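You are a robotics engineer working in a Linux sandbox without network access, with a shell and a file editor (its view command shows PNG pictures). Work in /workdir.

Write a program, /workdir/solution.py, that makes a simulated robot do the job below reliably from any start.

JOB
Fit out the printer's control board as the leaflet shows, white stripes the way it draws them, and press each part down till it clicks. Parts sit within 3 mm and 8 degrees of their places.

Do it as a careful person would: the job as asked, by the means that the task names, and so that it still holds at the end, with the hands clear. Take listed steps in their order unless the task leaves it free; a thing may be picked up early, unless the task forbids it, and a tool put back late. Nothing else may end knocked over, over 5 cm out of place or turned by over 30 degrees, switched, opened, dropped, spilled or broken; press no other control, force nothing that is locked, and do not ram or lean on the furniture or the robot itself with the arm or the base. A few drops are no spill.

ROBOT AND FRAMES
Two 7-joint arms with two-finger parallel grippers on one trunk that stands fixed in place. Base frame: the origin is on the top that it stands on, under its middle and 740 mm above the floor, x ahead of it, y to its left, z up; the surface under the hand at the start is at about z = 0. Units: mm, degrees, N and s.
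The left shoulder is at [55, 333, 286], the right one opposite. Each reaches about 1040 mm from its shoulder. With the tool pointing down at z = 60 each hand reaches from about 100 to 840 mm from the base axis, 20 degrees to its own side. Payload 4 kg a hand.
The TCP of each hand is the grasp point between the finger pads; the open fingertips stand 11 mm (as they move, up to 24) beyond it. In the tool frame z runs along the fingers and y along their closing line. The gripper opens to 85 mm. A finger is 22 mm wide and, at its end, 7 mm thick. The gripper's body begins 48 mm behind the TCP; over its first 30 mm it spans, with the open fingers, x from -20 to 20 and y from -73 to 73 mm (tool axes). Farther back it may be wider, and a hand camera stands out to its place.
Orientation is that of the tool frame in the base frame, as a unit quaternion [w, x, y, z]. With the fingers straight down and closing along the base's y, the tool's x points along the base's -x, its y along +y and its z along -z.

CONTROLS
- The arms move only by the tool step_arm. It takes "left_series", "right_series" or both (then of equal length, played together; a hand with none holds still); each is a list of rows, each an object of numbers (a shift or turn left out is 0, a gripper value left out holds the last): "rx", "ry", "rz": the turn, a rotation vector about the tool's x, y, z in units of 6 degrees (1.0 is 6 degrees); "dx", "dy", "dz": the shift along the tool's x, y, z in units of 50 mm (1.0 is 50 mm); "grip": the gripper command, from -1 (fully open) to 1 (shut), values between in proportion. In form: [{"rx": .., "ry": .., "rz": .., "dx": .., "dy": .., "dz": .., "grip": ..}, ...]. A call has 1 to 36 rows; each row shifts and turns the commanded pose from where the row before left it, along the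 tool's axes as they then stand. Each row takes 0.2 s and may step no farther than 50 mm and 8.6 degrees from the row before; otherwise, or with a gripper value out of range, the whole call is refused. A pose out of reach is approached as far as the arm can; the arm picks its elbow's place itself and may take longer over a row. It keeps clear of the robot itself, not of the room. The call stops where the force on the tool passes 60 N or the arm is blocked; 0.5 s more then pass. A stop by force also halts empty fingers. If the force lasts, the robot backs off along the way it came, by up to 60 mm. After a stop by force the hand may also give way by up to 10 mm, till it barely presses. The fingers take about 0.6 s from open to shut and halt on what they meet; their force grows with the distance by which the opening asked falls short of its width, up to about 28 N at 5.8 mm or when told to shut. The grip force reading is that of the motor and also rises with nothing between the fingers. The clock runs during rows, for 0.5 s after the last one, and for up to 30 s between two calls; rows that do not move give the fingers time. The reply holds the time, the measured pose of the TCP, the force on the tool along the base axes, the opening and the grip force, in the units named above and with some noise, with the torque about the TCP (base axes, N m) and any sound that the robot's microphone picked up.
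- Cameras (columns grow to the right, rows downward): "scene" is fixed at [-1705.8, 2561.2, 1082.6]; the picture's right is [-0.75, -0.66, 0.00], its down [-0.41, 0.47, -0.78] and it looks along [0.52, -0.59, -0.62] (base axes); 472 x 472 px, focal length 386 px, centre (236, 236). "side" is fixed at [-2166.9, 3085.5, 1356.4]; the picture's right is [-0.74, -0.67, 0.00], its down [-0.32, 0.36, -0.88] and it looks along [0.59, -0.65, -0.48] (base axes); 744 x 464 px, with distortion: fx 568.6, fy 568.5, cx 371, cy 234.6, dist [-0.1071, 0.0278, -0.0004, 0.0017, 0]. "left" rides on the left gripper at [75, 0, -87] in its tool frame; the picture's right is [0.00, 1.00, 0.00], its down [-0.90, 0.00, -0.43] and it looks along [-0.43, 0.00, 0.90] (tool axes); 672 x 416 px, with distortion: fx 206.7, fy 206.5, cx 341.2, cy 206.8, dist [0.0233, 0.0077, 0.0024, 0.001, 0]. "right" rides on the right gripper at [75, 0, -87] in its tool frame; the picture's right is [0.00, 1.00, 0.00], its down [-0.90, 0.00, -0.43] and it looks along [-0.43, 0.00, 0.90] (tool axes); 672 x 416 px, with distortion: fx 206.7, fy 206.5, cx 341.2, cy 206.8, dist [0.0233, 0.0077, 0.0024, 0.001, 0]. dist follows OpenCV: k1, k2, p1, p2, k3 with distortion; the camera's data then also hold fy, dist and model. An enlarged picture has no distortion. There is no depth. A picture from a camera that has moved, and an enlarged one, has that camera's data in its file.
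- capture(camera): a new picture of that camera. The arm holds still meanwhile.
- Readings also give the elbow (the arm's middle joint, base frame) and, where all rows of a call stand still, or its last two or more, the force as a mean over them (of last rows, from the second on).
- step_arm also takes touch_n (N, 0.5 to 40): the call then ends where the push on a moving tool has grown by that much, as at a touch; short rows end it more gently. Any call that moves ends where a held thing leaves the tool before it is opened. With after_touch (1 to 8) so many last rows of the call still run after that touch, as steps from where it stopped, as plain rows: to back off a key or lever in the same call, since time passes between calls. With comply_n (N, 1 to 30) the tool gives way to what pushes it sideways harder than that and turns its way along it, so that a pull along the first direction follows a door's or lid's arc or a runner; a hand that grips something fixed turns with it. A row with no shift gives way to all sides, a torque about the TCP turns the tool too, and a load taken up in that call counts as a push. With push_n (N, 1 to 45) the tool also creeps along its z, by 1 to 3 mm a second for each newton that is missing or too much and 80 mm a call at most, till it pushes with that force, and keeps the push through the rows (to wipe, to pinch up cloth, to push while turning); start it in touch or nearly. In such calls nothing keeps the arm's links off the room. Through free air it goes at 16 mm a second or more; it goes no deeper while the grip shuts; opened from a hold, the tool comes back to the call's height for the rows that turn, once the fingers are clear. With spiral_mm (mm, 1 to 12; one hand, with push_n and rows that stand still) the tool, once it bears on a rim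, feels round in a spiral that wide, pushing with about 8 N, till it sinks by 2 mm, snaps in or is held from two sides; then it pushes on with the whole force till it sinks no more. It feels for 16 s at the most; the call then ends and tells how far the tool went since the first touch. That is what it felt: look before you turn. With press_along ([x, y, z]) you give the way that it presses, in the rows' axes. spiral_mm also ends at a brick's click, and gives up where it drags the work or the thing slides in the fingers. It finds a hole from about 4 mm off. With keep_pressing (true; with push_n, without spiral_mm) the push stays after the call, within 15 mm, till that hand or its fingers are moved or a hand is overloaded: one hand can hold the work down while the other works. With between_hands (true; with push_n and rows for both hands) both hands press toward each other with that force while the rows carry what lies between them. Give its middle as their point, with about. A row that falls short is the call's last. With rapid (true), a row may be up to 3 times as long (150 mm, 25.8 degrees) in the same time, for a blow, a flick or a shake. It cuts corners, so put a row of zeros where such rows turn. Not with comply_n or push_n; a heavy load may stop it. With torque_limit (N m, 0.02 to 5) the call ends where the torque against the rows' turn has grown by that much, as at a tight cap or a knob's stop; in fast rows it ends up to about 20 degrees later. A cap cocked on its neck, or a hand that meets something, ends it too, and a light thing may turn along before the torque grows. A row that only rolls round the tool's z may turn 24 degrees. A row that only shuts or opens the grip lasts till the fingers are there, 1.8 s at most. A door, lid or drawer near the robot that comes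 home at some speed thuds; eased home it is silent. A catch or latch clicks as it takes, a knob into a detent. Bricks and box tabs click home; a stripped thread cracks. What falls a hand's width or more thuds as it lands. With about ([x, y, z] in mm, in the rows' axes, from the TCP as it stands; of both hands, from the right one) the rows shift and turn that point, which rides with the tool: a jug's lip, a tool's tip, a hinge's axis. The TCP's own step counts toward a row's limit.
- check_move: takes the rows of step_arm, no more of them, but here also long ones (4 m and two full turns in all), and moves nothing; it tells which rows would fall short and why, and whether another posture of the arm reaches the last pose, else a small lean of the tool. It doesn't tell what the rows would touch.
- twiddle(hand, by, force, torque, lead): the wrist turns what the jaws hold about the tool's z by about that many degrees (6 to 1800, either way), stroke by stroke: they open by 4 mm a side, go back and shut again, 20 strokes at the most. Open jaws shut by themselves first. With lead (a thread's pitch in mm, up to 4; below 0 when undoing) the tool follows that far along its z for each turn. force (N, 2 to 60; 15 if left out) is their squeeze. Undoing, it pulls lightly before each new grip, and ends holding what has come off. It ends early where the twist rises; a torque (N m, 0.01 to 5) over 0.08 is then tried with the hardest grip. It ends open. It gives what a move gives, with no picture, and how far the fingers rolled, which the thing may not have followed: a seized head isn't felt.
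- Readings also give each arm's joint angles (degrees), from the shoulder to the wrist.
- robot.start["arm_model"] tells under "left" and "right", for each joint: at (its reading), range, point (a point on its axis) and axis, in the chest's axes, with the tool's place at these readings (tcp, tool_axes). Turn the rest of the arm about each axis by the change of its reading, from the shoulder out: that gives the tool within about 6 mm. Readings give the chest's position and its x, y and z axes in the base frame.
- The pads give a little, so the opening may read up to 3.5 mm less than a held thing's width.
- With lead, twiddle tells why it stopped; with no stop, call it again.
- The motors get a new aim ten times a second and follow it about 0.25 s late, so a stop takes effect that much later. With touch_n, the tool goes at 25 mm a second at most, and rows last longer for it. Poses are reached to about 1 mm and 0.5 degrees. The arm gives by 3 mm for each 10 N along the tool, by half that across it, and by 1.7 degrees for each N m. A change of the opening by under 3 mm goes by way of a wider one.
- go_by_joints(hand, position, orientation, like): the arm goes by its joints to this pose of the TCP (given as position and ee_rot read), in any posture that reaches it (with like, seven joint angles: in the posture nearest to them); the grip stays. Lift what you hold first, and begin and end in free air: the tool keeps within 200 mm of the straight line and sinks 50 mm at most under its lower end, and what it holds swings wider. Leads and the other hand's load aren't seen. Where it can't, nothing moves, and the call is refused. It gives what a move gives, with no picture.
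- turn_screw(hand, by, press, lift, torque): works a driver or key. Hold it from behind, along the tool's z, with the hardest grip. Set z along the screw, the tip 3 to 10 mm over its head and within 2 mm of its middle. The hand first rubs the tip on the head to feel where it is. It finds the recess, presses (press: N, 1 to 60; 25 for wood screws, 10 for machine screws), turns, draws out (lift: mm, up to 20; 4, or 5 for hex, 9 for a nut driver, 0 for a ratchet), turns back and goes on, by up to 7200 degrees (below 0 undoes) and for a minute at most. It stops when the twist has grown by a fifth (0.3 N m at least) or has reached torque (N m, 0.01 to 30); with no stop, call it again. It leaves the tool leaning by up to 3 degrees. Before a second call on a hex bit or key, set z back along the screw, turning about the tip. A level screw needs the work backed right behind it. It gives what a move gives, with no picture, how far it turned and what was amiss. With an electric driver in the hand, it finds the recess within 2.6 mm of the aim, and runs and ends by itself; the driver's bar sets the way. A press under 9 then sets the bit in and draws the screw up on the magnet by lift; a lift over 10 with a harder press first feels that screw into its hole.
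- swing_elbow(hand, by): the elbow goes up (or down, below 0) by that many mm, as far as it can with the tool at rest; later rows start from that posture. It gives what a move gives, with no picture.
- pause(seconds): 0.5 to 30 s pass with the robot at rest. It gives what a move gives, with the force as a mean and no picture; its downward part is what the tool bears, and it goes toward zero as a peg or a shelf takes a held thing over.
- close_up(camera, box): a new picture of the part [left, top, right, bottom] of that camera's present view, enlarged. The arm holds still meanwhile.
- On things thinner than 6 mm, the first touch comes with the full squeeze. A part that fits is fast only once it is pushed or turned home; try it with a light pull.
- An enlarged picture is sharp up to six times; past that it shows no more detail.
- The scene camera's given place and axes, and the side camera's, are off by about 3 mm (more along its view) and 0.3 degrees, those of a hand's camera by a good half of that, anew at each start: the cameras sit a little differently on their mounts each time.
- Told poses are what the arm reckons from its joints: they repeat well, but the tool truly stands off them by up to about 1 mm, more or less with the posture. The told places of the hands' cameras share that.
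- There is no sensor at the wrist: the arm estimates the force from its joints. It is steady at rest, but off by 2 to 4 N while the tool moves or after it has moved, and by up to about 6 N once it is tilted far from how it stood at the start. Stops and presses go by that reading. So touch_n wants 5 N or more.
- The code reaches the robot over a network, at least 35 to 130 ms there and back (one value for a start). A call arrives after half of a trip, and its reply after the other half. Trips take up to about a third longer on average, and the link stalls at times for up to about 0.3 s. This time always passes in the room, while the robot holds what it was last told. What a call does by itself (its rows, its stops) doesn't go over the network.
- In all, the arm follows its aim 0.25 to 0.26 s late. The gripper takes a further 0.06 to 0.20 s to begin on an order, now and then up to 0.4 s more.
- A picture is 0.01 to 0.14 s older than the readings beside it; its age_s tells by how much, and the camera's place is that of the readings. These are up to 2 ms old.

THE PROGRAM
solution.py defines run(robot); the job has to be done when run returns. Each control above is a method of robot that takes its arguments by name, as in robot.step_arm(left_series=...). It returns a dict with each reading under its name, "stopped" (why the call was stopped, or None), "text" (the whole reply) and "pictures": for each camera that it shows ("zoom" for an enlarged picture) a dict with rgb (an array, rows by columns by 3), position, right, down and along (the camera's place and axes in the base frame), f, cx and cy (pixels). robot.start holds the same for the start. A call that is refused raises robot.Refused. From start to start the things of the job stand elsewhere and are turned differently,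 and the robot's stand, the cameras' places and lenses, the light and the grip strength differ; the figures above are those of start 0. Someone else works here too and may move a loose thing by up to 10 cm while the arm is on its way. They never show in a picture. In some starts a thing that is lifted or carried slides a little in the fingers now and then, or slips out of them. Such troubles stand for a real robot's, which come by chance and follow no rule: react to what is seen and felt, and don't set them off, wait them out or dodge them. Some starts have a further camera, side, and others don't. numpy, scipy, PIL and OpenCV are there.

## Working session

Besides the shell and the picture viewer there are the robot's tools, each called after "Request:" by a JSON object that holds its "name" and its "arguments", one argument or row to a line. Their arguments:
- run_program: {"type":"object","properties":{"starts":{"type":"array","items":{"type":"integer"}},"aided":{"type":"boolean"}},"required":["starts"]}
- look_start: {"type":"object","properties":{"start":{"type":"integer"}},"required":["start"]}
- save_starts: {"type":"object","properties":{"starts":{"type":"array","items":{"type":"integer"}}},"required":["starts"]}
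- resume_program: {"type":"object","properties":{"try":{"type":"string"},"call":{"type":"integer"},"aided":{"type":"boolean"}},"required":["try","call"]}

Start 0 reads:
time: 0.0
left_position: [205.2, 780.8, 295.2]
left_ee_rot: [0.0, 0.0, 1.0, 0.0]
left_contact_force: [0.0, 0.0, 0.0]
left_ft_torque: [0.0, 0.0, 0.0]
left_finger_gap: 85.2
left_finger_force: 0.1
left_joint angles: [-62.1, 23.4, 15.6, 79.5, -6.3, 77.9, -102.2]
left_elbow: [134.0, 481.9, 671.0]
right_position: [375.7, 28.3, 326.3]
right_ee_rot: [0.0, 0.001, 1.0, 0.0]
right_contact_force: [0.0, 0.0, 0.0]
right_ft_torque: [0.0, 0.0, 0.0]
right_finger_gap: 85.2
right_finger_force: 0.0
right_joint angles: [49.4, 23.1, 1.4, 73.6, -0.5, 83.3, 131.9]
right_elbow: [171.2, -207.8, 673.1]
chest position: [-0.1, -0.1, 285.7]
chest axes: [[1.0, -0.0004, 0.0], [0.0004, 1.0, 0.0], [0.0, 0.0, 1.0]]
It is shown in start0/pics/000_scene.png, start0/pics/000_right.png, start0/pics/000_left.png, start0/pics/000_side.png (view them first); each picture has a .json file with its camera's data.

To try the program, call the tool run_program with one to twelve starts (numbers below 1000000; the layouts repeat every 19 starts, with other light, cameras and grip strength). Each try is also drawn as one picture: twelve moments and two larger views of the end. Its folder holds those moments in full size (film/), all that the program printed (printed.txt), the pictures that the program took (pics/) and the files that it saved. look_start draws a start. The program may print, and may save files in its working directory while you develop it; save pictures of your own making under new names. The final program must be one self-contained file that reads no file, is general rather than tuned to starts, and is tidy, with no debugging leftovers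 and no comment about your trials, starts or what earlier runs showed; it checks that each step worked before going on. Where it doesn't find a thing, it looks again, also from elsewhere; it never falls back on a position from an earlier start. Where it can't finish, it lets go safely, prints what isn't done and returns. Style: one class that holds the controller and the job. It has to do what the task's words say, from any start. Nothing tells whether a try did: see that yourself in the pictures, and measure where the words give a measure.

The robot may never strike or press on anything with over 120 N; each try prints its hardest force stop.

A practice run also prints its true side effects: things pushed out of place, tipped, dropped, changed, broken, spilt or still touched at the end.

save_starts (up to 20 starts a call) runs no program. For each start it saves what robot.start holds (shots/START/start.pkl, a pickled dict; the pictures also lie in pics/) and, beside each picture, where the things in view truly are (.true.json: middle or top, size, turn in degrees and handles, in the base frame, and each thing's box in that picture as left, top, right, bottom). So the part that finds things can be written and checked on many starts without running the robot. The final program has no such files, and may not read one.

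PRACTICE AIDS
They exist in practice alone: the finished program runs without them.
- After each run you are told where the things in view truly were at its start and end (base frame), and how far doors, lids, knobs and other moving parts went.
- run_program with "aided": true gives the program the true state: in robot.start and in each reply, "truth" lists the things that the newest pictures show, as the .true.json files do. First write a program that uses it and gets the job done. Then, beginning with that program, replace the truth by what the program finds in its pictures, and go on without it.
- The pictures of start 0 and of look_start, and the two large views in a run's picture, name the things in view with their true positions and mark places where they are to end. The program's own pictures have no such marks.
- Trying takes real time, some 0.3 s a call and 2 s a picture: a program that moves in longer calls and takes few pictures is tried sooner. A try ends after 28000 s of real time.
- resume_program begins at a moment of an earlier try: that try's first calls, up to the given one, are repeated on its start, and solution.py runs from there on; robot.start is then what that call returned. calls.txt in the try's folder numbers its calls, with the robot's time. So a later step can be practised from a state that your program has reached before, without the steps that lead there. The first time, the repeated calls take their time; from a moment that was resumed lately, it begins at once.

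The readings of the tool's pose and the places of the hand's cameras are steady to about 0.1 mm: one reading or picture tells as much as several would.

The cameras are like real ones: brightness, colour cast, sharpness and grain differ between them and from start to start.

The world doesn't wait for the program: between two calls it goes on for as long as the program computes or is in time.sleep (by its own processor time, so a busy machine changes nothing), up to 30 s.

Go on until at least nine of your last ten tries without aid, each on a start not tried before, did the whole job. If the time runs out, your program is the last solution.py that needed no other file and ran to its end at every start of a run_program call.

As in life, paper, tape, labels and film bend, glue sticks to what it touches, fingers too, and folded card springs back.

```bash
cd /workdir; ls -laR . | head -50; cat start0/pics/*.json; nproc; python3 -V
```

```text
.:
total 16
drwxr-xr-x  4 agent agent 4096 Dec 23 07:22 .
drwxr-xr-x 22 root  root  4096 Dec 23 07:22 ..
drwxr-xr-x  2 agent agent 4096 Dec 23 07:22 pics
drwxr-xr-x  3 agent agent 4096 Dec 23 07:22 start0

./pics:
total 8
drwxr-xr-x 2 agent agent 4096 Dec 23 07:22 .
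drwxr-xr-x 4 agent agent 4096 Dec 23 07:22 ..

./start0:
total 12
drwxr-xr-x 3 agent agent 4096 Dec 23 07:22 .
drwxr-xr-x 4 agent agent 4096 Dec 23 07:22 ..
drwxr-xr-x 2 agent agent 4096 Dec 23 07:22 pics

./start0/pics:
total 1572
drwxr-xr-x 2 agent agent   4096 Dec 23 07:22 .
drwxr-xr-x 3 agent agent   4096 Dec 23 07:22 ..
-rw-r--r-- 1 agent agent    270 Jan  1  1970 000_left.json
-rw-r--r-- 1 agent agent 408958 Jan  1  1970 000_left.png
-rw-r--r-- 1 agent agent    268 Jan  1  1970 000_right.json
-rw-r--r-- 1 agent agent 340278 Jan  1  1970 000_right.png
-rw-r--r-- 1 agent agent    200 Jan  1  1970 000_scene.json
-rw-r--r-- 1 agent agent 377925 Jan  1  1970 000_scene.png
-rw-r--r-- 1 agent agent    277 Jan  1  1970 000_side.json
-rw-r--r-- 1 agent agent 450135 Jan  1  1970 000_side.png
{"position": [130.9, 781.3, 383.2], "right": [-0.0005, 1.0, -0.0006], "down": [0.9028, 0.0006, 0.4301], "along": [0.4301, -0.0003, -0.9028], "f": 206.7, "cx": 341.2, "cy": 206.8, "fy": 206.5, "dist": [0.0233, 0.0077, 0.0024, 0.001, 0], "model": "radial", "age_s": 0.048}{"position": [300.7, 28.3, 413.5], "right": [0.0017, 1.0, -0.001], "down": [0.9022, -0.0011, 0.4312], "along": [0.4312, -0.0016, -0.9022], "f": 206.7, "cx": 341.2, "cy": 206.8, "fy": 206.5, "dist": [0.0233, 0.0077, 0.0024, 0.001, 0], "model": "radial", "age_s": 0.028}{"position": [-1705.8, 2561.2, 1082.6], "right": [-0.7506, -0.6607, 0.0], "down": [-0.4124, 0.4685, -0.7813], "along": [0.5162, -0.5865, -0.6241], "f": 386.0, "cx": 236.0, "cy": 236.0, "age_s": 0.035}{"position": [-2166.9, 3085.5, 1356.4], "right": [-0.7433, -0.669, 0.0], "down": [-0.3198, 0.3553, -0.8783], "along": [0.5876, -0.6529, -0.478], "f": 568.6, "cx": 371.0, "cy": 234.6, "fy": 568.5, "dist": [-0.1071, 0.0278, -0.0004, 0.0017, 0], "model": "radial", "age_s":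 0.043}2
Python 3.13.15
```

View /workdir/start0/pics/000_scene.png

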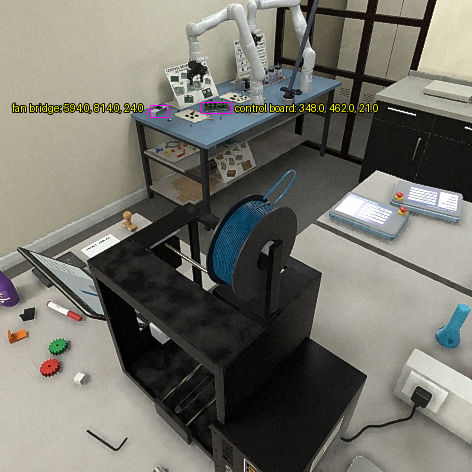

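View /workdir/start0/pics/000_right.png

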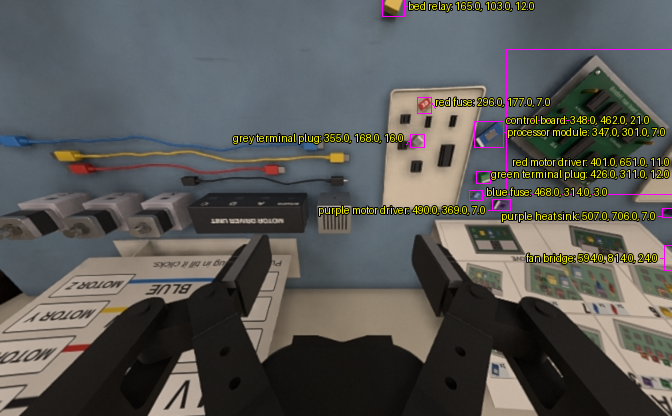

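View /workdir/start0/pics/000_left.png

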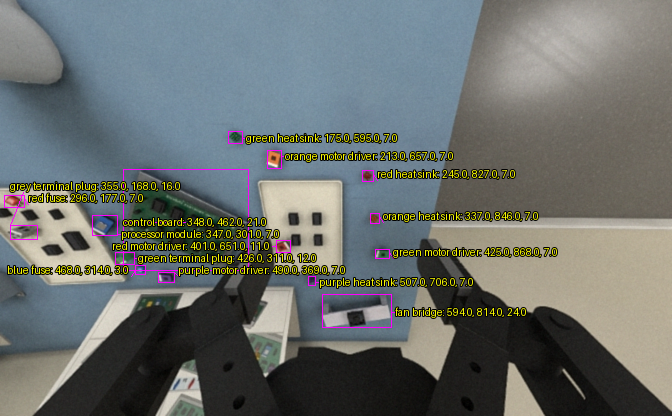

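View /workdir/start0/pics/000_side.png

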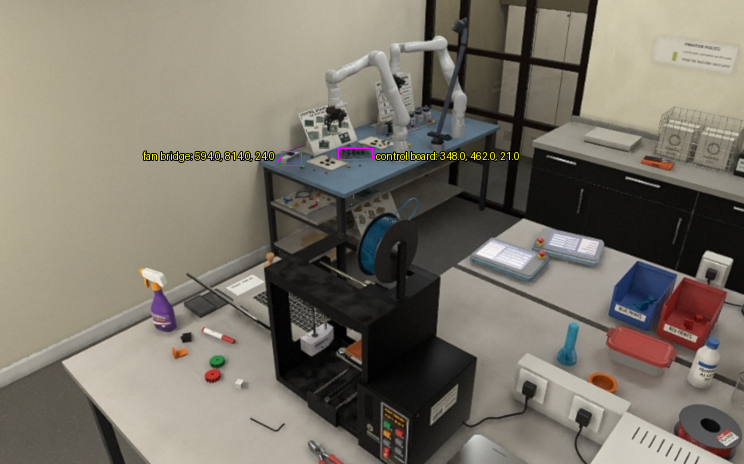

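Request:
{"name": "save_starts", "arguments": {
  "starts": [0,1,2,3,4,5,6,7,8,9,10,11,12,13,14,15,16,17,18]
}}

```text
shots/0: start.pkl, pics/000_scene.true.json, pics/000_right.true.json, pics/000_left.true.json, pics/000_side.true.json
shots/1: start.pkl, pics/000_scene.true.json, pics/000_right.true.json, pics/000_left.true.json, pics/000_side.true.json
shots/2: start.pkl, pics/000_scene.true.json, pics/000_right.true.json, pics/000_left.true.json, pics/000_side.true.json
shots/3: start.pkl, pics/000_scene.true.json, pics/000_right.true.json, pics/000_left.true.json, pics/000_side.true.json
shots/4: start.pkl, pics/000_scene.true.json, pics/000_right.true.json, pics/000_left.true.json, pics/000_side.true.json
shots/5: start.pkl, pics/000_scene.true.json, pics/000_right.true.json, pics/000_left.true.json, pics/000_side.true.json
shots/6: start.pkl, pics/000_scene.true.json, pics/000_right.true.json, pics/000_left.true.json, pics/000_side.true.json
shots/7: start.pkl, pics/000_scene.true.json, pics/000_right.true.json, pics/000_left.true.json, pics/000_side.true.json
shots/8: start.pkl, pics/000_scene.true.json, pics/000_right.true.json, pics/000_left.true.json, pics/000_side.true.json
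shots/9: start.pkl, pics/000_scene.true.json, pics/000_right.true.json, pics/000_left.true.json, pics/000_side.true.json
shots/10: start.pkl, pics/000_scene.true.json, pics/000_right.true.json, pics/000_left.true.json, pics/000_side.true.json
shots/11: start.pkl, pics/000_scene.true.json, pics/000_right.true.json, pics/000_left.true.json, pics/000_side.true.json
shots/12: start.pkl, pics/000_scene.true.json, pics/000_right.true.json, pics/000_left.true.json, pics/000_side.true.json
shots/13: start.pkl, pics/000_scene.true.json, pics/000_right.true.json, pics/000_left.true.json, pics/000_side.true.json
shots/14: start.pkl, pics/000_scene.true.json, pics/000_right.true.json, pics/000_left.true.json, pics/000_side.true.json
shots/15: start.pkl, pics/000_scene.true.json, pics/000_right.true.json, pics/000_left.true.json, pics/000_side.true.json
shots/16: start.pkl, pics/000_scene.true.json, pics/000_right.true.json, pics/000_left.true.json, pics/000_side.true.json
shots/17: start.pkl, pics/000_scene.true.json, pics/000_right.true.json, pics/000_left.true.json, pics/000_side.true.json
shots/18: start.pkl, pics/000_scene.true.json, pics/000_right.true.json, pics/000_left.true.json, pics/000_side.true.json
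```

Request:
{"name": "look_start", "arguments": {
  "start": 1
}}

```text
time: 0.0
left_position: [415.1, 197.3, 293.5]
left_ee_rot: [0.002, 0.0, 1.0, 0.0]
left_contact_force: [0.0, 0.0, 0.0]
left_ft_torque: [0.0, 0.0, 0.0]
left_finger_gap: 85.0
left_finger_force: 0.0
left_joint angles: [-8.7, 14.0, -36.6, 96.0, 8.8, 72.7, 150.3]
left_elbow: [156.1, 351.0, 695.1]
right_position: [429.6, -164.4, 292.2]
right_ee_rot: [0.0, 0.002, 1.0, 0.0]
right_contact_force: [0.0, 0.0, 0.0]
right_ft_torque: [0.0, 0.0, 0.0]
right_finger_gap: 85.0
right_finger_force: 0.1
right_joint angles: [-8.6, 19.8, -44.9, 91.4, 14.4, 74.7, 141.4]
right_elbow: [196.0, -358.2, 683.1]
chest position: [-0.0, -0.0, 285.7]
chest axes: [[1.0, 0.0, 0.0], [0.0, 1.0, 0.0], [0.0, 0.0, 1.0]]
pictures: runs/002_start1/pics/000_scene.png, runs/002_start1/pics/000_right.png, runs/002_start1/pics/000_left.png, runs/002_start1/pics/000_side.png
```

```bash
cd /workdir; cat shots/0/pics/000_left.true.json; echo; cat shots/0/pics/000_right.true.json; python3 -c "
import pickle
d=pickle.load(open('shots/0/start.pkl','rb'))
for k,v in d.items():
    if k=='pictures':
        for c,p in v.items(): print(c,{a:(b if a!='rgb' else b.shape) for a,b in p.items()})
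    else: print(k,repr(v))
"
```

```text
{"time_s": 0.0, "things": [{"name": "control board", "centre": [348.0, 462.0, 21.0], "size": [200.0, 144.0, 41.0], "yaw": 57.0, "tilt": 0, "foot_top_z": [0.0, 41.0], "box": [123, 169, 248, 270]}, {"name": "purple motor driver", "centre": [490.0, 369.0, 7.0], "size": [19.0, 25.0, 14.0], "yaw": 169.0, "tilt": 0, "foot_top_z": [0.0, 14.0], "box": [158, 272, 174, 282]}, {"name": "green motor driver", "centre": [425.0, 868.0, 7.0], "size": [19.0, 25.0, 14.0], "yaw": 173.0, "tilt": 0, "foot_top_z": [0.0, 14.0], "box": [375, 249, 389, 258]}, {"name": "red motor driver", "centre": [401.0, 651.0, 11.0], "size": [19.0, 25.0, 14.0], "yaw": 23.0, "tilt": 0, "foot_top_z": [4.0, 18.0], "box": [276, 240, 290, 252]}, {"name": "orange motor driver", "centre": [213.0, 657.0, 7.0], "size": [19.0, 25.0, 14.0], "yaw": -109.0, "tilt": 0, "foot_top_z": [0.0, 14.0], "box": [267, 150, 281, 168]}, {"name": "processor module", "centre": [347.0, 301.0, 7.0], "size": [22.0, 42.0, 15.0], "yaw": -136.0, "tilt": 0, "foot_top_z": [0.0, 15.0], "box": [92, 215, 117, 235]}, {"name": "bed relay", "centre": [165.0, 103.0, 12.0], "size": [19.0, 22.0, 24.0], "yaw": -19.0, "tilt": 0, "foot_top_z": [0.0, 24.0]}, {"name": "blue fuse", "centre": [468.0, 314.0, 3.0], "size": [5.0, 19.0, 19.0], "yaw": 63.0, "tilt": 90, "foot_top_z": [0.0, 5.0], "box": [135, 265, 145, 274]}, {"name": "red fuse", "centre": [296.0, 177.0, 7.0], "size": [5.0, 19.0, 19.0], "yaw": -142.0, "tilt": 90, "foot_top_z": [4.0, 9.0], "box": [4, 195, 24, 207]}, {"name": "green terminal plug", "centre": [426.0, 311.0, 12.0], "size": [16.0, 16.0, 23.0], "yaw": 111.0, "tilt": 0, "foot_top_z": [0.0, 23.0], "box": [115, 252, 134, 264]}, {"name": "grey terminal plug", "centre": [355.0, 168.0, 16.0], "size": [16.0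, 16.0, 23.0], "yaw": -129.0, "tilt": 0, "foot_top_z": [4.0, 27.0], "box": [10, 225, 37, 239]}, {"name": "purple heat sink", "centre": [507.0, 706.0, 7.0], "size": [13.0, 13.0, 13.0], "yaw": -12.0, "tilt": 0, "foot_top_z": [0.0, 13.0], "box": [308, 276, 315, 285]}, {"name": "green heat sink", "centre": [175.0, 595.0, 7.0], "size": [13.0, 13.0, 13.0], "yaw": -137.0, "tilt": 0, "foot_top_z": [0.0, 13.0], "box": [228, 131, 242, 143]}, {"name": "red heat sink", "centre": [245.0, 827.0, 7.0], "size": [13.0, 13.0, 13.0], "yaw": 139.0, "tilt": 0, "foot_top_z": [0.0, 13.0], "box": [362, 170, 373, 181]}, {"name": "orange heat sink", "centre": [337.0, 846.0, 7.0], "size": [13.0, 13.0, 13.0], "yaw": -125.0, "tilt": 0, "foot_top_z": [0.0, 13.0], "box": [370, 213, 379, 223]}, {"name": "fan bridge", "centre": [594.0, 814.0, 24.0], "size": [162.0, 44.0, 47.0], "yaw": 103.0, "tilt": 0, "foot_top_z": [0.0, 47.0], "box": [322, 294, 391, 327]}]}
{"time_s": 0.0, "things": [{"name": "control board", "centre": [348.0, 462.0, 21.0], "size": [200.0, 144.0, 41.0], "yaw": 57.0, "tilt": 0, "foot_top_z": [0.0, 41.0], "box": [506, 49, 674, 194]}, {"name": "purple motor driver", "centre": [490.0, 369.0, 7.0], "size": [19.0, 25.0, 14.0], "yaw": 169.0, "tilt": 0, "foot_top_z": [0.0, 14.0], "box": [492, 199, 510, 210]}, {"name": "green motor driver", "centre": [425.0, 868.0, 7.0], "size": [19.0, 25.0, 14.0], "yaw": 173.0, "tilt": 0, "foot_top_z": [0.0, 14.0]}, {"name": "red motor driver", "centre": [401.0, 651.0, 11.0], "size": [19.0, 25.0, 14.0], "yaw": 23.0, "tilt": 0, "foot_top_z": [4.0, 18.0], "box": [672, 153, 703, 169]}, {"name": "orange motor driver", "centre": [213.0, 657.0, 7.0], "size": [19.0, 25.0, 14.0], "yaw": -109.0, "tilt": 0, "foot_top_z": [0.0, 14.0]}, {"name": "processor module", "centre":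 [347.0, 301.0, 7.0], "size": [22.0, 42.0, 15.0], "yaw": -136.0, "tilt": 0, "foot_top_z": [0.0, 15.0], "box": [474, 121, 503, 147]}, {"name": "bed relay", "centre": [165.0, 103.0, 12.0], "size": [19.0, 22.0, 24.0], "yaw": -19.0, "tilt": 0, "foot_top_z": [0.0, 24.0], "box": [382, -3, 404, 16]}, {"name": "blue fuse", "centre": [468.0, 314.0, 3.0], "size": [5.0, 19.0, 19.0], "yaw": 63.0, "tilt": 90, "foot_top_z": [0.0, 5.0], "box": [469, 190, 482, 200]}, {"name": "red fuse", "centre": [296.0, 177.0, 7.0], "size": [5.0, 19.0, 19.0], "yaw": -142.0, "tilt": 90, "foot_top_z": [4.0, 9.0], "box": [417, 97, 431, 113]}, {"name": "green terminal plug", "centre": [426.0, 311.0, 12.0], "size": [16.0, 16.0, 23.0], "yaw": 111.0, "tilt": 0, "foot_top_z": [0.0, 23.0], "box": [476, 171, 490, 183]}, {"name": "grey terminal plug", "centre": [355.0, 168.0, 16.0], "size": [16.0, 16.0, 23.0], "yaw": -129.0, "tilt": 0, "foot_top_z": [4.0, 27.0], "box": [410, 134, 424, 147]}, {"name": "purple heat sink", "centre": [507.0, 706.0, 7.0], "size": [13.0, 13.0, 13.0], "yaw": -12.0, "tilt": 0, "foot_top_z": [0.0, 13.0], "box": [662, 208, 686, 217]}, {"name": "green heat sink", "centre": [175.0, 595.0, 7.0], "size": [13.0, 13.0, 13.0], "yaw": -137.0, "tilt": 0, "foot_top_z": [0.0, 13.0]}, {"name": "red heat sink", "centre": [245.0, 827.0, 7.0], "size": [13.0, 13.0, 13.0], "yaw": 139.0, "tilt": 0, "foot_top_z": [0.0, 13.0]}, {"name": "orange heat sink", "centre": [337.0, 846.0, 7.0], "size": [13.0, 13.0, 13.0], "yaw": -125.0, "tilt": 0, "foot_top_z": [0.0, 13.0]}, {"name": "fan bridge", "centre": [594.0, 814.0, 24.0], "size": [162.0, 44.0, 47.0], "yaw": 103.0, "tilt": 0, "foot_top_z": [0.0, 47.0], "box": [664, 245, 711, 270]}]}stopped None
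text 'time: 0.0\nleft_position: [205.2, 780.8, 295.2]\nleft_ee_rot: [0.0, 0.0, 1.0, 0.0]\nleft_contact_force: [0.0, 0.0, 0.0]\nleft_ft_torque: [0.0, 0.0, 0.0]\nleft_finger_gap: 85.2\nleft_finger_force: 0.1\nleft_joint angles: [-62.1, 23.4, 15.6, 79.5, -6.3, 77.9, -102.2]\nleft_elbow: [134.0, 481.9, 671.0]\nright_position: [375.7, 28.3, 326.3]\nright_ee_rot: [0.0, 0.001, 1.0, 0.0]\nright_contact_force: [0.0, 0.0, 0.0]\nright_ft_torque: [0.0, 0.0, 0.0]\nright_finger_gap: 85.2\nright_finger_force: 0.0\nright_joint angles: [49.4, 23.1, 1.4, 73.6, -0.5, 83.3, 131.9]\nright_elbow: [171.2, -207.8, 673.1]\nchest position: [-0.1, -0.1, 285.7]\nchest axes: [[1.0, -0.0004, 0.0], [0.0004, 1.0, 0.0], [0.0, 0.0, 1.0]]'
time 0.0
left_position [205.2, 780.8, 295.2]
left_ee_rot [0.0, 0.0, 1.0, 0.0]
left_contact_force [0.0, 0.0, 0.0]
left_ft_torque [0.0, 0.0, 0.0]
left_finger_gap 85.2
left_finger_force 0.1
left_joint angles [-62.1, 23.4, 15.6, 79.5, -6.3, 77.9, -102.2]
left_elbow [134.0, 481.9, 671.0]
right_position [375.7, 28.3, 326.3]
right_ee_rot [0.0, 0.001, 1.0, 0.0]
right_contact_force [0.0, 0.0, 0.0]
right_ft_torque [0.0, 0.0, 0.0]
right_finger_gap 85.2
right_finger_force 0.0
right_joint angles [49.4, 23.1, 1.4, 73.6, -0.5, 83.3, 131.9]
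right_elbow [171.2, -207.8, 673.1]
chest position [-0.1, -0.1, 285.7]
chest axes [[1.0, -0.0004, 0.0], [0.0004, 1.0, 0.0], [0.0, 0.0, 1.0]]
scene {'position': array([-1705.8,  2561.2,  1082.6]), 'right': array([-0.7506, -0.6607,  0.    ]), 'down': array([-0.4124,  0.4685, -0.7813]), 'along': array([ 0.5162, -0.5865, -0.6241]), 'f': 386.0, 'cx': 236.0, 'cy': 236.0, 'age_s': 0.035, 'rgb': (472, 472, 3)}
right {'position': array([300.7,  28.3, 413.5]), 'right': array([ 0.0017,  1.    , -0.001 ]), 'down': array([ 0.9022, -0.0011,  0.4312]), 'along': array([ 0.4312, -0.0016, -0.9022]), 'f': 206.7, 'cx': 341.2, 'cy': 206.8, 'fy': 206.5, 'dist': array([0.0233, 0.0077, 0.0024, 0.001 , 0.    ]), 'model': 'radial', 'age_s': 0.028, 'rgb': (416, 672, 3)}
left {'position': array([130.9, 781.3, 383.2]), 'right': array([-5.e-04,  1.e+00, -6.e-04]), 'down': array([9.028e-01, 6.000e-04, 4.301e-01]), 'along': array([ 4.301e-01, -3.000e-04, -9.028e-01]), 'f': 206.7, 'cx': 341.2, 'cy': 206.8, 'fy': 206.5, 'dist': array([0.0233, 0.0077, 0.0024, 0.001 , 0.    ]), 'model': 'radial', 'age_s': 0.048, 'rgb': (416, 672, 3)}
side {'position': array([-2166.9,  3085.5,  1356.4]), 'right': array([-0.7433, -0.669 ,  0.    ]), 'down': array([-0.3198,  0.3553, -0.8783]), 'along': array([ 0.5876, -0.6529, -0.478 ]), 'f': 568.6, 'cx': 371.0, 'cy': 234.6, 'fy': 568.5, 'dist': array([-0.1071,  0.0278, -0.0004,  0.0017,  0.    ]), 'model': 'radial', 'age_s': 0.043, 'rgb': (464, 744, 3)}
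arm_model {'left': {'at': [-62.15, 23.44, 15.63, 79.47, -6.26, 77.95, -102.18], 'range': [[-175.0, 175.0], [-126.0, 126.0], [-175.0, 175.0], [2.0, 145.0], [-175.0, 175.0], [-117.0, 117.0], [-175.0, 175.0]], 'point': [[60.0, 330.0, -128.3], [55.2, 332.5, 0.0], [88.7, 409.5, 193.1], [134.0, 482.0, 385.4], [183.0, 679.8, 341.2], [204.9, 781.0, 319.1], [205.0, 781.0, 151.6]], 'axis': [[0.0, 0.0, -1.0], [-0.8842, 0.4672, 0.0], [0.1858, 0.3517, 0.9175], [-0.9669, 0.2314, 0.1072], [0.2056, 0.9561, -0.2089], [-0.9776, 0.2104, 0.0004], [-0.0004, 0.0, -1.0]], 'slides': [False, False, False, False, False, False, False], 'tcp': [205.0, 781.0, 9.6], 'tool_axes': [[-1.0, -0.0007, 0.0004], [-0.0007, 1.0, 0.0], [-0.0004, 0.0, -1.0]]}, 'right': {'at': [49.41, 23.09, 1.44, 73.64, -0.54, 83.27, 131.9], 'range': [[-175.0, 175.0], [-126.0, 126.0], [-175.0, 175.0], [2.0, 145.0], [-175.0, 175.0], [-117.0, 117.0], [-175.0, 175.0]], 'point': [[60.0, -330.0, -128.3], [64.1, -333.5, 0.0], [122.6, -275.0, 193.6], [171.5, -208.1, 387.0], [305.3, -49.9, 362.5], [375.5, 28.4, 350.1], [375.4, 28.4, 182.7]], 'axis': [[0.0, 0.0, 1.0], [-0.7594, 0.6506, 0.0], [-0.2552, -0.2978, -0.9199], [-0.7441, 0.668, -0.0099], [-0.6643, -0.7382, 0.1171], [-0.7434, 0.6689, -0.0005], [-0.0003, 0.0004, 1.0]], 'slides': [False, False, False, False, False, False, False], 'tcp': [375.5, 28.4, 40.6], 'tool_axes': [[-1.0, 0.0013, -0.0003], [0.0013, 1.0, -0.0004], [0.0003, -0.0004, -1.0]]}}
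```

View /workdir/runs/002_start1/pics/000_left.png

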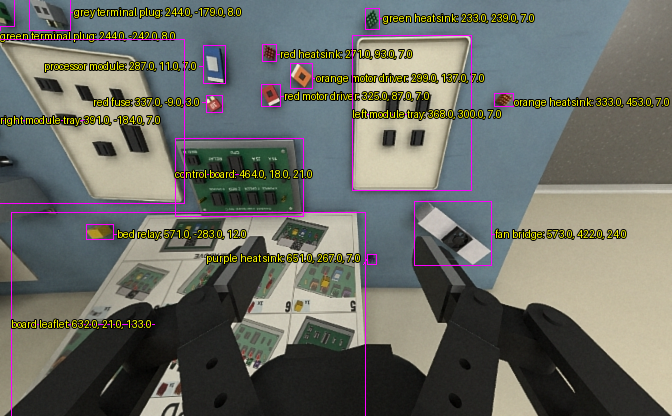

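View /workdir/runs/002_start1/pics/000_right.png

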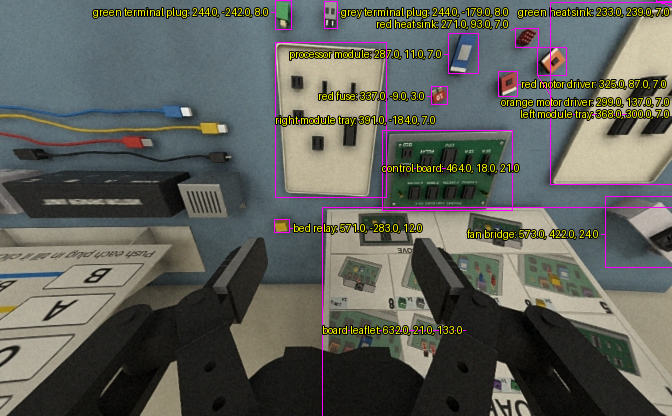

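```bash
cd /workdir; cat > tab.py <<'E'
import json,glob,pickle
for s in range(19):
    T={}
    for f in glob.glob(f'shots/{s}/pics/*.true.json'):
        for t in json.load(open(f))['things']:
            T.setdefault(t['name'],t)
    d=pickle.load(open(f'shots/{s}/start.pkl','rb'))
    print('==',s,d['left_position'],d['right_position'],list(d['pictures']),d['chest position'])
    for n,t in T.items():
        print('  ',n,[int(x) for x in t['centre']],[int(x) for x in t['size']],int(t['yaw']),t['tilt'],{k:v for k,v in t.items() if k not in('name','centre','size','yaw','tilt','foot_top_z','box')} or '')
E
python3 tab.py > tab.txt; head -130 tab.txt
```

```text
== 0 [205.2, 780.8, 295.2] [375.7, 28.3, 326.3] ['scene', 'right', 'left', 'side'] [-0.1, -0.1, 285.7]
   control board [348, 462, 21] [200, 144, 41] 57 0 
   purple motor driver [490, 369, 7] [19, 25, 14] 169 0 
   green motor driver [425, 868, 7] [19, 25, 14] 173 0 
   red motor driver [401, 651, 11] [19, 25, 14] 23 0 
   orange motor driver [213, 657, 7] [19, 25, 14] -109 0 
   processor module [347, 301, 7] [22, 42, 15] -136 0 
   bed relay [165, 103, 12] [19, 22, 24] -19 0 
   blue fuse [468, 314, 3] [5, 19, 19] 63 90 
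   red fuse [296, 177, 7] [5, 19, 19] -142 90 
   green terminal plug [426, 311, 12] [16, 16, 23] 111 0 
   grey terminal plug [355, 168, 16] [16, 16, 23] -129 0 
   purple heat sink [507, 706, 7] [13, 13, 13] -12 0 
   green heat sink [175, 595, 7] [13, 13, 13] -137 0 
   red heat sink [245, 827, 7] [13, 13, 13] 139 0 
   orange heat sink [337, 846, 7] [13, 13, 13] -125 0 
   fan bridge [594, 814, 24] [162, 44, 47] 103 0 
== 1 [415.1, 197.3, 293.5] [429.6, -164.4, 292.2] ['scene', 'right', 'left', 'side'] [-0.0, -0.0, 285.7]
   control board [464, 18, 21] [200, 144, 41] -89 0 
   red motor driver [325, 87, 7] [19, 25, 14] -67 0 
   orange motor driver [299, 137, 7] [19, 25, 14] 142 0 
   processor module [287, 11, 7] [22, 42, 15] -97 0 
   bed relay [571, -283, 12] [19, 22, 24] -172 0 
   red fuse [337, -9, 3] [5, 19, 19] 27 90 
   green terminal plug [244, -242, 8] [16, 16, 23] -11 90 
   grey terminal plug [244, -179, 8] [16, 16, 23] 85 90 
   purple heat sink [651, 267, 7] [13, 13, 13] 25 0 
   green heat sink [233, 239, 7] [13, 13, 13] -146 0 
   red heat sink [271, 93, 7] [13, 13, 13] -22 0 
   orange heat sink [333, 453, 7] [13, 13, 13] -30 0 
   fan bridge [573, 422, 24] [162, 44, 47] -127 0 
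   right module tray [391, -184, 7] [160, 230, 14] -93 0 
   left module tray [368, 300, 7] [160, 230, 14] -90 0 
   board leaflet [632, 21, 133] [420, 193, 265] -89 0 
== 2 [398.5, 500.5, 285.4] [371.6, 59.7, 328.0] ['scene', 'right', 'left', 'side'] [0.2, 0.0, 285.9]
   control board [364, 113, 21] [200, 144, 41] -91 0 
   purple motor driver [231, 193, 7] [19, 25, 14] -109 0 
   green motor driver [608, 453, 7] [19, 25, 14] -36 0 
   red motor driver [561, 439, 7] [19, 25, 14] 47 0 
   orange motor driver [244, 321, 14] [19, 25, 14] 176 22 
   processor module [86, -48, 7] [22, 42, 15] 145 0 
   bed relay [214, 62, 12] [19, 22, 24] 38 0 
   blue fuse [255, 8, 3] [5, 19, 19] 164 90 
   red fuse [150, 49, 3] [5, 19, 19] -75 90 
   green terminal plug [87, -112, 12] [16, 16, 23] -125 0 
   grey terminal plug [178, 141, 12] [16, 16, 23] -1 0 
   green heat sink [305, 504, 7] [13, 13, 13] 142 0 
   red heat sink [285, 253, 7] [13, 13, 13] -139 0 
   fan bridge [438, 460, 24] [162, 44, 47] -90 0 
   board leaflet [532, 111, 133] [420, 193, 265] -91 0 
   left module tray [271, 388, 7] [160, 230, 14] -95 0 
== 3 [428.0, 166.8, 300.6] [474.5, -265.2, 296.5] ['scene', 'right', 'left', 'side'] [-0.1, -0.0, 286.0]
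   control board [189, -31, 21] [200, 144, 41] 93 0 
   purple motor driver [327, 59, 7] [19, 25, 14] -173 0 
   green motor driver [388, 205, 11] [19, 25, 14] 123 180 
   red motor driver [253, 302, 11] [19, 25, 14] -143 180 
   orange motor driver [429, -52, 7] [19, 25, 14] -151 0 
   processor module [359, -178, 15] [22, 42, 15] 175 12 
   bed relay [306, -372, 12] [19, 22, 24] -15 0 
   red fuse [211, -181, 9] [5, 19, 19] 177 107 
   green terminal plug [393, -305, 16] [16, 16, 23] -41 0 
   grey terminal plug [211, -290, 12] [16, 16, 23] 131 90 
   purple heat sink [331, 361, 7] [13, 13, 13] 121 0 
   green heat sink [418, 66, 7] [13, 13, 13] -71 0 
   red heat sink [399, 297, 11] [13, 13, 13] -174 0 
   orange heat sink [268, 430, 7] [13, 13, 13] -151 0 
   fan bridge [314, 118, 24] [162, 44, 47] -4 0 
   board leaflet [579, -12, 133] [420, 193, 265] -89 0 
== 4 [432.8, 615.3, 277.2] [373.5, 44.9, 347.6] ['scene', 'right', 'left', 'side'] [0.0, 0.1, 285.9]
   control board [417, 102, 21] [200, 144, 41] -90 0 
   purple motor driver [281, 15, 7] [19, 25, 14] -78 0 
   green motor driver [273, 197, 7] [19, 25, 14] -129 0 
   orange motor driver [399, 331, 11] [19, 25, 14] -142 0 
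   processor module [215, 147, 7] [22, 42, 15] 129 0 
   bed relay [219, 63, 12] [19, 22, 24] 90 0 
   blue fuse [402, -203, 11] [5, 19, 19] 1 61 
   red fuse [352, -71, 7] [5, 19, 19] -89 90 
   green terminal plug [305, 55, 12] [16, 16, 23] -29 0 
   grey terminal plug [293, -272, 12] [16, 16, 23] 89 0 
   purple heat sink [289, 477, 7] [13, 13, 13] 21 0 
   green heat sink [223, 286, 11] [13, 13, 13] -101 0 
   red heat sink [191, 257, 7] [13, 13, 13] -29 0 
   orange heat sink [153, 344, 7] [13, 13, 13] 162 0 
   fan bridge [554, 422, 24] [162, 44, 47] 51 0 
   board leaflet [586, 102, 133] [420, 193, 265] -90 0 
== 5 [513.4, 360.4, 267.2] [437.8, -140.5, 309.3] ['scene', 'right', 'left', 'side'] [0.1, 0.2, 285.8]
   control board [458, -50, 21] [200, 144, 41] -90 0 
   purple motor driver [429, 375, 7] [19, 25, 14] 68 0 
   green motor driver [387, 150, 11] [19, 25, 14] 81 0 
   red motor driver [362, 328, 7] [19, 25, 14] -115 180 
   orange motor driver [327, 56, 7] [19, 25, 14] 26 0 
   processor module [423, -384, 15] [22, 42, 15] 160 12 
   bed relay [174, -158, 12] [19, 22, 24] 72 0 
   blue fuse [334, -165, 3] [5, 19, 19] -120 90 
   green terminal plug [438, -186, 12] [16, 16, 23] -54 0 
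   grey terminal plug [225, -176, 12] [16, 16, 23] -156 0 
   purple heat sink [304, 96, 7] [13, 13, 13] -155 0 
   green heat sink [417, 194, 11] [13, 13, 13] 155 0 
   red heat sink [282, -89, 7] [13, 13, 13] -106 0 
   orange heat sink [303, -18, 7] [13, 13, 13] 7 0 
   fan bridge [556, 316, 24] [162, 44, 47] -63 0 
   board leaflet [626, -50, 133] [420, 193, 265] -90 0 
== 6 [451.2, 435.4, 345.9] [375.4, -14.9, 331.3] ['scene', 'right', 'left', 'side'] [0.1, 0.2, 285.8]
   control board [339, 82, 21] [200, 144, 41] -17 0 
   purple motor driver [294, 277, 11] [19, 25, 14] -2 0 
   green motor driver [437, 354, 15] [19, 25, 14] 103 35 
   red motor driver [563, 471, 7] [19, 25, 14] 76 0 
   orange motor driver [359, 291, 11] [19, 25, 14] 89 0 
   processor module [283, -291, 7] [22, 42, 15] -119 0 
   bed relay [229, -170, 16] [19, 22, 24] -157 0 
   blue fuse [439, -47, 3] [5, 19, 19] 20 90 
   green terminal plug [154, 107, 12] [16, 16, 23] -134 0 
   purple heat sink [183, 160, 7] [13, 13, 13] 132 0 
   green heat sink [179, 208, 7] [13, 13, 13] 164 0 
   red heat sink [169, 10, 7] [13, 13, 13] 18 0 
   orange heat sink [309, 207, 7] [13, 13, 13] -45 0 
   fan bridge [576, 396, 24] [162, 44, 47] 179 0 
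   board leaflet [576, 100, 133] [420, 193, 265] -90 0 
   right module tray [328, -143, 7] [160, 230, 14] -89 0 
== 7 [426.4, 172.2, 311.8] [505.2, -203.2, 281.0] ['scene', 'right', 'left', 'side'] [0.1, 0.1, 285.7]
   control board [454, -63, 21] [200, 144, 41] -90 0 
   purple motor driver [316, 83, 7] [19, 25, 14] 164 0 
   green motor driver [446, 212, 11] [19, 25, 14] -128 180 
   red motor driver [230, 41, 7] [19, 25, 14] 138 0 
   processor module [408, -240, 13] [22, 42, 15] -24 18 
   bed relay [233, -95, 12] [19, 22, 24] 54 0 
   blue fuse [396, -334, 11] [5, 19, 19] -155 124 
   red fuse [311, -107, 3] [5, 19, 19] -75 90 
   purple heat sink [295, -27, 7] [13, 13, 13] 13 0 
   green heat sink [275, -63, 7] [13, 13, 13] -63 0 
```

```bash
cd /workdir; ls shots/0 shots/0/pics; python3 -c "
import pickle,cv2,numpy as np
ims=[]
for s in range(19):
    d=pickle.load(open(f'shots/{s}/start.pkl','rb'))
    ims.append(np.hstack([d['pictures']['right']['rgb'],d['pictures']['left']['rgb']]))
for k in range(0,19,4):
    cv2.imwrite(f'pics/starts_{k}.png',np.vstack(ims[k:k+4])[:,:,::-1])
"; python3 -c "import cv2,scipy,numpy;print(cv2.__version__,scipy.__version__,numpy.__version__)"; pip list 2>/dev/null; free -g; df -h .
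```

```text
shots/0:
pics
start.pkl

shots/0/pics:
000_left.json
000_left.png
000_left.true.json
000_right.json
000_right.png
000_right.true.json
000_scene.json
000_scene.png
000_scene.true.json
000_side.json
000_side.png
000_side.true.json
4.12.0 1.16.1 2.3.5
               total        used        free      shared  buff/cache   available
Mem:               3           0           3           0           0           3
Swap:              0           0           0
Filesystem      Size  Used Avail Use% Mounted on
/dev/vda        252G  1.5G   80G   2% /
```

```bash
cd /workdir; tail -n +131 tab.txt | sed -e 's/\[[0-9]*, [0-9]*, [0-9]*\] \(-\?[0-9]* [0-9]* $\)/\1/' -e 's/motor driver/drv/; s/terminal plug/plug/; s/heat sink/hs/; s/processor module/cpu/' | tr -d '\n' | sed 's/==/\n==/g; s/   / /g; s/, /,/g'
```

```text
 red hs [407,71,7] -45 0  orange hs [272,44,7] 16 0  fan bridge [574,290,24] 116 0  board leaflet [622,-62,133] -90 0  left module tray [357,224,7] -79 0  right module tray [364,-328,7] -98 0 
== 8 [507.7,491.8,293.2] [451.9,-87.3,322.8] ['scene','right','left','side'] [0.1,0.1,285.8] control board [254,66,21] -131 0  purple drv [466,119,7] -2 0  red drv [430,455,7] -12 0  orange drv [290,229,15] 150 22  cpu [315,-377,7] 16 0  bed relay [440,-219,16] 162 0  blue fuse [418,-91,3] -136 90  red fuse [279,-89,3] 32 90  green plug [435,-270,16] 95 0  grey plug [417,-50,12] 31 0  purple hs [303,454,7] 32 0  green hs [466,462,7] -154 0  orange hs [374,413,7] -142 0  fan bridge [600,355,24] -139 0  board leaflet [632,12,133] -89 0  right module tray [386,-212,7] -93 0 
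== 9 [412.0,204.1,299.2] [535.7,-88.9,247.9] ['scene','right','left','side'] [-0.0,-0.1,285.7] control board [461,7,21] -92 0  purple drv [357,95,7] -156 0  green drv [296,131,7] 172 0  red drv [452,253,11] 126 180  orange drv [222,152,7] 76 0  cpu [280,-187,17] 65 0  bed relay [498,-187,12] 9 0  blue fuse [232,-203,11] 103 74  red fuse [375,-228,7] -167 90  green plug [340,20,12] 87 0  grey plug [445,-207,16] 43 0  purple hs [436,150,7] 95 0  green hs [293,61,7] 136 0  red hs [333,-88,7] -3 0  orange hs [434,401,7] -82 0  fan bridge [549,328,24] 99 0 
== 10 [397.7,485.9,320.5] [375.9,2.9,255.0] ['scene','right','left','side'] [-0.0,0.0,285.7] control board [323,188,21] -176 0  green drv [306,315,7] -1 0  red drv [411,553,11] -95 0  cpu [471,197,7] 0 0  bed relay [421,51,16] 40 0  red fuse [182,268,3] 24 90  green plug [212,76,12] 35 0  grey plug [341,-163,12] 36 0  purple hs [375,641,7] 112 0  green hs [441,462,11] 46 0  red hs [560,519,7] -4 0  orange hs [357,358,7] -31 0  fan bridge [616,634,24] 134 0  right module tray [386,-16,7] -91 0  yellow plug [387,-178,8] 0 90  black plug [435,-180,8] 0 90 
== 11 [376.9,501.2,320.9] [375.6,22.8,260.9] ['scene','right','left','side'] [0.1,-0.1,285.9] control board [458,150,21] -90 0  purple drv [238,76,7] 112 0  green drv [174,390,7] -98 0  red drv [205,187,7] 27 0  orange drv [305,284,7] 31 0  cpu [327,-229,7] -59 0  bed relay [307,156,12] 43 0  blue fuse [268,-22,13] -111 90  red fuse [351,190,3] 49 90  green plug [141,-36,12] 86 0  grey plug [352,17,12] -135 0  purple hs [688,467,7] -111 0  green hs [448,351,11] -167 0  red hs [340,57,7] 114 0  orange hs [349,239,7] 149 0  fan bridge [602,413,24] 3 0 
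== 12 [386.5,441.7,302.7] [376.3,-8.4,312.5] ['scene','right','left','side'] [-0.0,0.0,285.8] control board [462,136,21] -91 0  purple drv [351,553,7] -148 0  green drv [322,211,7] -19 0  red drv [454,330,15] -168 30  orange drv [165,441,7] -148 0  cpu [430,-80,11] -121 0  bed relay [194,113,12] 106 0  blue fuse [435,278,3] -68 90  red fuse [344,15,3] 6 90  green plug [215,-208,8] 104 90  grey plug [339,62,12] 36 0  purple hs [420,547,7] 155 0  green hs [592,392,7] 64 0  red hs [392,332,11] -6 0  orange hs [183,192,7] 41 0  fan bridge [616,517,24] -89 0 
== 13 [429.4,165.2,302.9] [475.2,-264.2,268.1] ['scene','right','left','side'] [0.0,0.1,285.8] control board [462,-63,21] -91 0  purple drv [229,336,7] 97 0  green drv [320,190,11] 38 0  red drv [452,146,11] -20 0  orange drv [378,356,7] -45 0  cpu [227,-280,7] -177 180  bed relay [218,-366,10] 46 90  blue fuse [347,-77,3] 7 90  red fuse [317,78,3] -57 90  green plug [339,-145,12] 169 0  purple hs [274,-76,7] -95 0  green hs [426,81,7] 152 0  red hs [248,109,7] -22 0  orange hs [381,71,7] 93 0  fan bridge [578,350,24] -23 0  right module tray [375,-334,7] -94 0 
== 14 [499.3,285.8,270.7] [365.5,-88.9,342.6] ['scene','right','left','side'] [0.1,-0.0,285.9] control board [458,50,21] -90 0  purple drv [200,414,7] 169 180  green drv [432,502,7] -1 0  red drv [245,354,11] -159 0  orange drv [333,25,7] 142 0  cpu [149,-214,7] 165 0  bed relay [185,-325,12] 18 0  blue fuse [392,-87,3] 28 90  red fuse [314,-282,12] 90 132  green plug [416,-317,12] 18 0  grey plug [344,-208,16] 148 0  purple hs [435,209,7] 72 0  green hs [239,-19,7] 180 0  red hs [442,280,11] -66 0  orange hs [371,380,11] -153 0  fan bridge [532,401,24] -115 0 
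== 15 [433.9,455.0,282.6] [374.0,41.3,251.5] ['scene','right','left','side'] [-0.1,0.1,285.7] control board [400,244,21] 58 0  purple drv [417,419,13] 36 28  green drv [238,337,7] -61 0  red drv [372,610,7] 66 0  orange drv [381,693,7] -11 0  cpu [306,19,13] -26 7  bed relay [193,168,12] 3 0  blue fuse [209,261,3] 165 90  red fuse [393,-26,11] 35 124  green plug [195,-56,12] 145 0  grey plug [330,62,12] -22 90  purple hs [176,354,7] -55 0  green hs [352,560,11] 102 0  red hs [426,651,7] 146 0  fan bridge [620,605,24] 66 0  right module tray [387,4,7] -88 0 
== 16 [466.8,481.7,325.6] [453.3,79.9,300.2] ['scene','right','left','side'] [-0.1,-0.1,285.8] control board [271,107,21] -143 0  purple drv [330,474,7] 29 0  orange drv [274,294,11] 47 0  cpu [176,-41,7] 97 0  bed relay [253,-133,15] -168 90  blue fuse [338,-46,3] -20 90  red fuse [354,-255,9] -86 108  green plug [441,-6,12] -138 0  grey plug [464,-111,8] -88 90  purple hs [572,447,7] 39 0  green hs [289,401,11] -41 0  fan bridge [486,418,24] -79 0  board leaflet [581,82,133] -91 0  left module tray [318,350,7] -90 0  right module tray [333,-184,7] -86 0 
== 17 [432.7,155.2,305.5] [480.4,-253.8,319.9] ['scene','right','left','side'] [0.1,-0.0,285.7] control board [458,-100,21] -90 0  purple drv [252,-185,7] -86 0  green drv [440,18,7] -170 180  red drv [368,286,7] -4 0  orange drv [274,97,11] -114 180  cpu [310,-489,7] -39 0  bed relay [432,-298,16] -68 0  blue fuse [180,-384,3] -40 90  red fuse [421,-378,7] 117 90  green plug [416,-237,12] -13 0  grey plug [469,-287,16] 156 0  purple hs [235,242,7] -107 0  green hs [528,136,7] 6 0  orange hs [329,-78,7] -119 0  fan bridge [617,276,24] -83 0  left module tray [354,141,7] -90 0 
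== 18 [483.4,520.3,243.0] [375.8,8.9,333.8] ['scene','right','left','side'] [-0.0,0.1,285.5] control board [458,150,21] -90 0  purple drv [282,248,7] 147 0  green drv [351,268,7] 173 0  red drv [490,352,7] 24 0  orange drv [166,259,7] 162 0  cpu [386,-156,11] -88 0  bed relay [420,18,12] 78 0  blue fuse [314,129,3] -127 90  red fuse [357,27,3] 11 90  green plug [296,74,12] -25 0  grey plug [448,-117,16] 27 0  purple hs [518,403,7] -116 0  green hs [287,209,7] 180 0  red hs [339,188,7] 126 0  orange hs [195,155,7] 10 0  fan bridge [608,578,24] 21 0 
```

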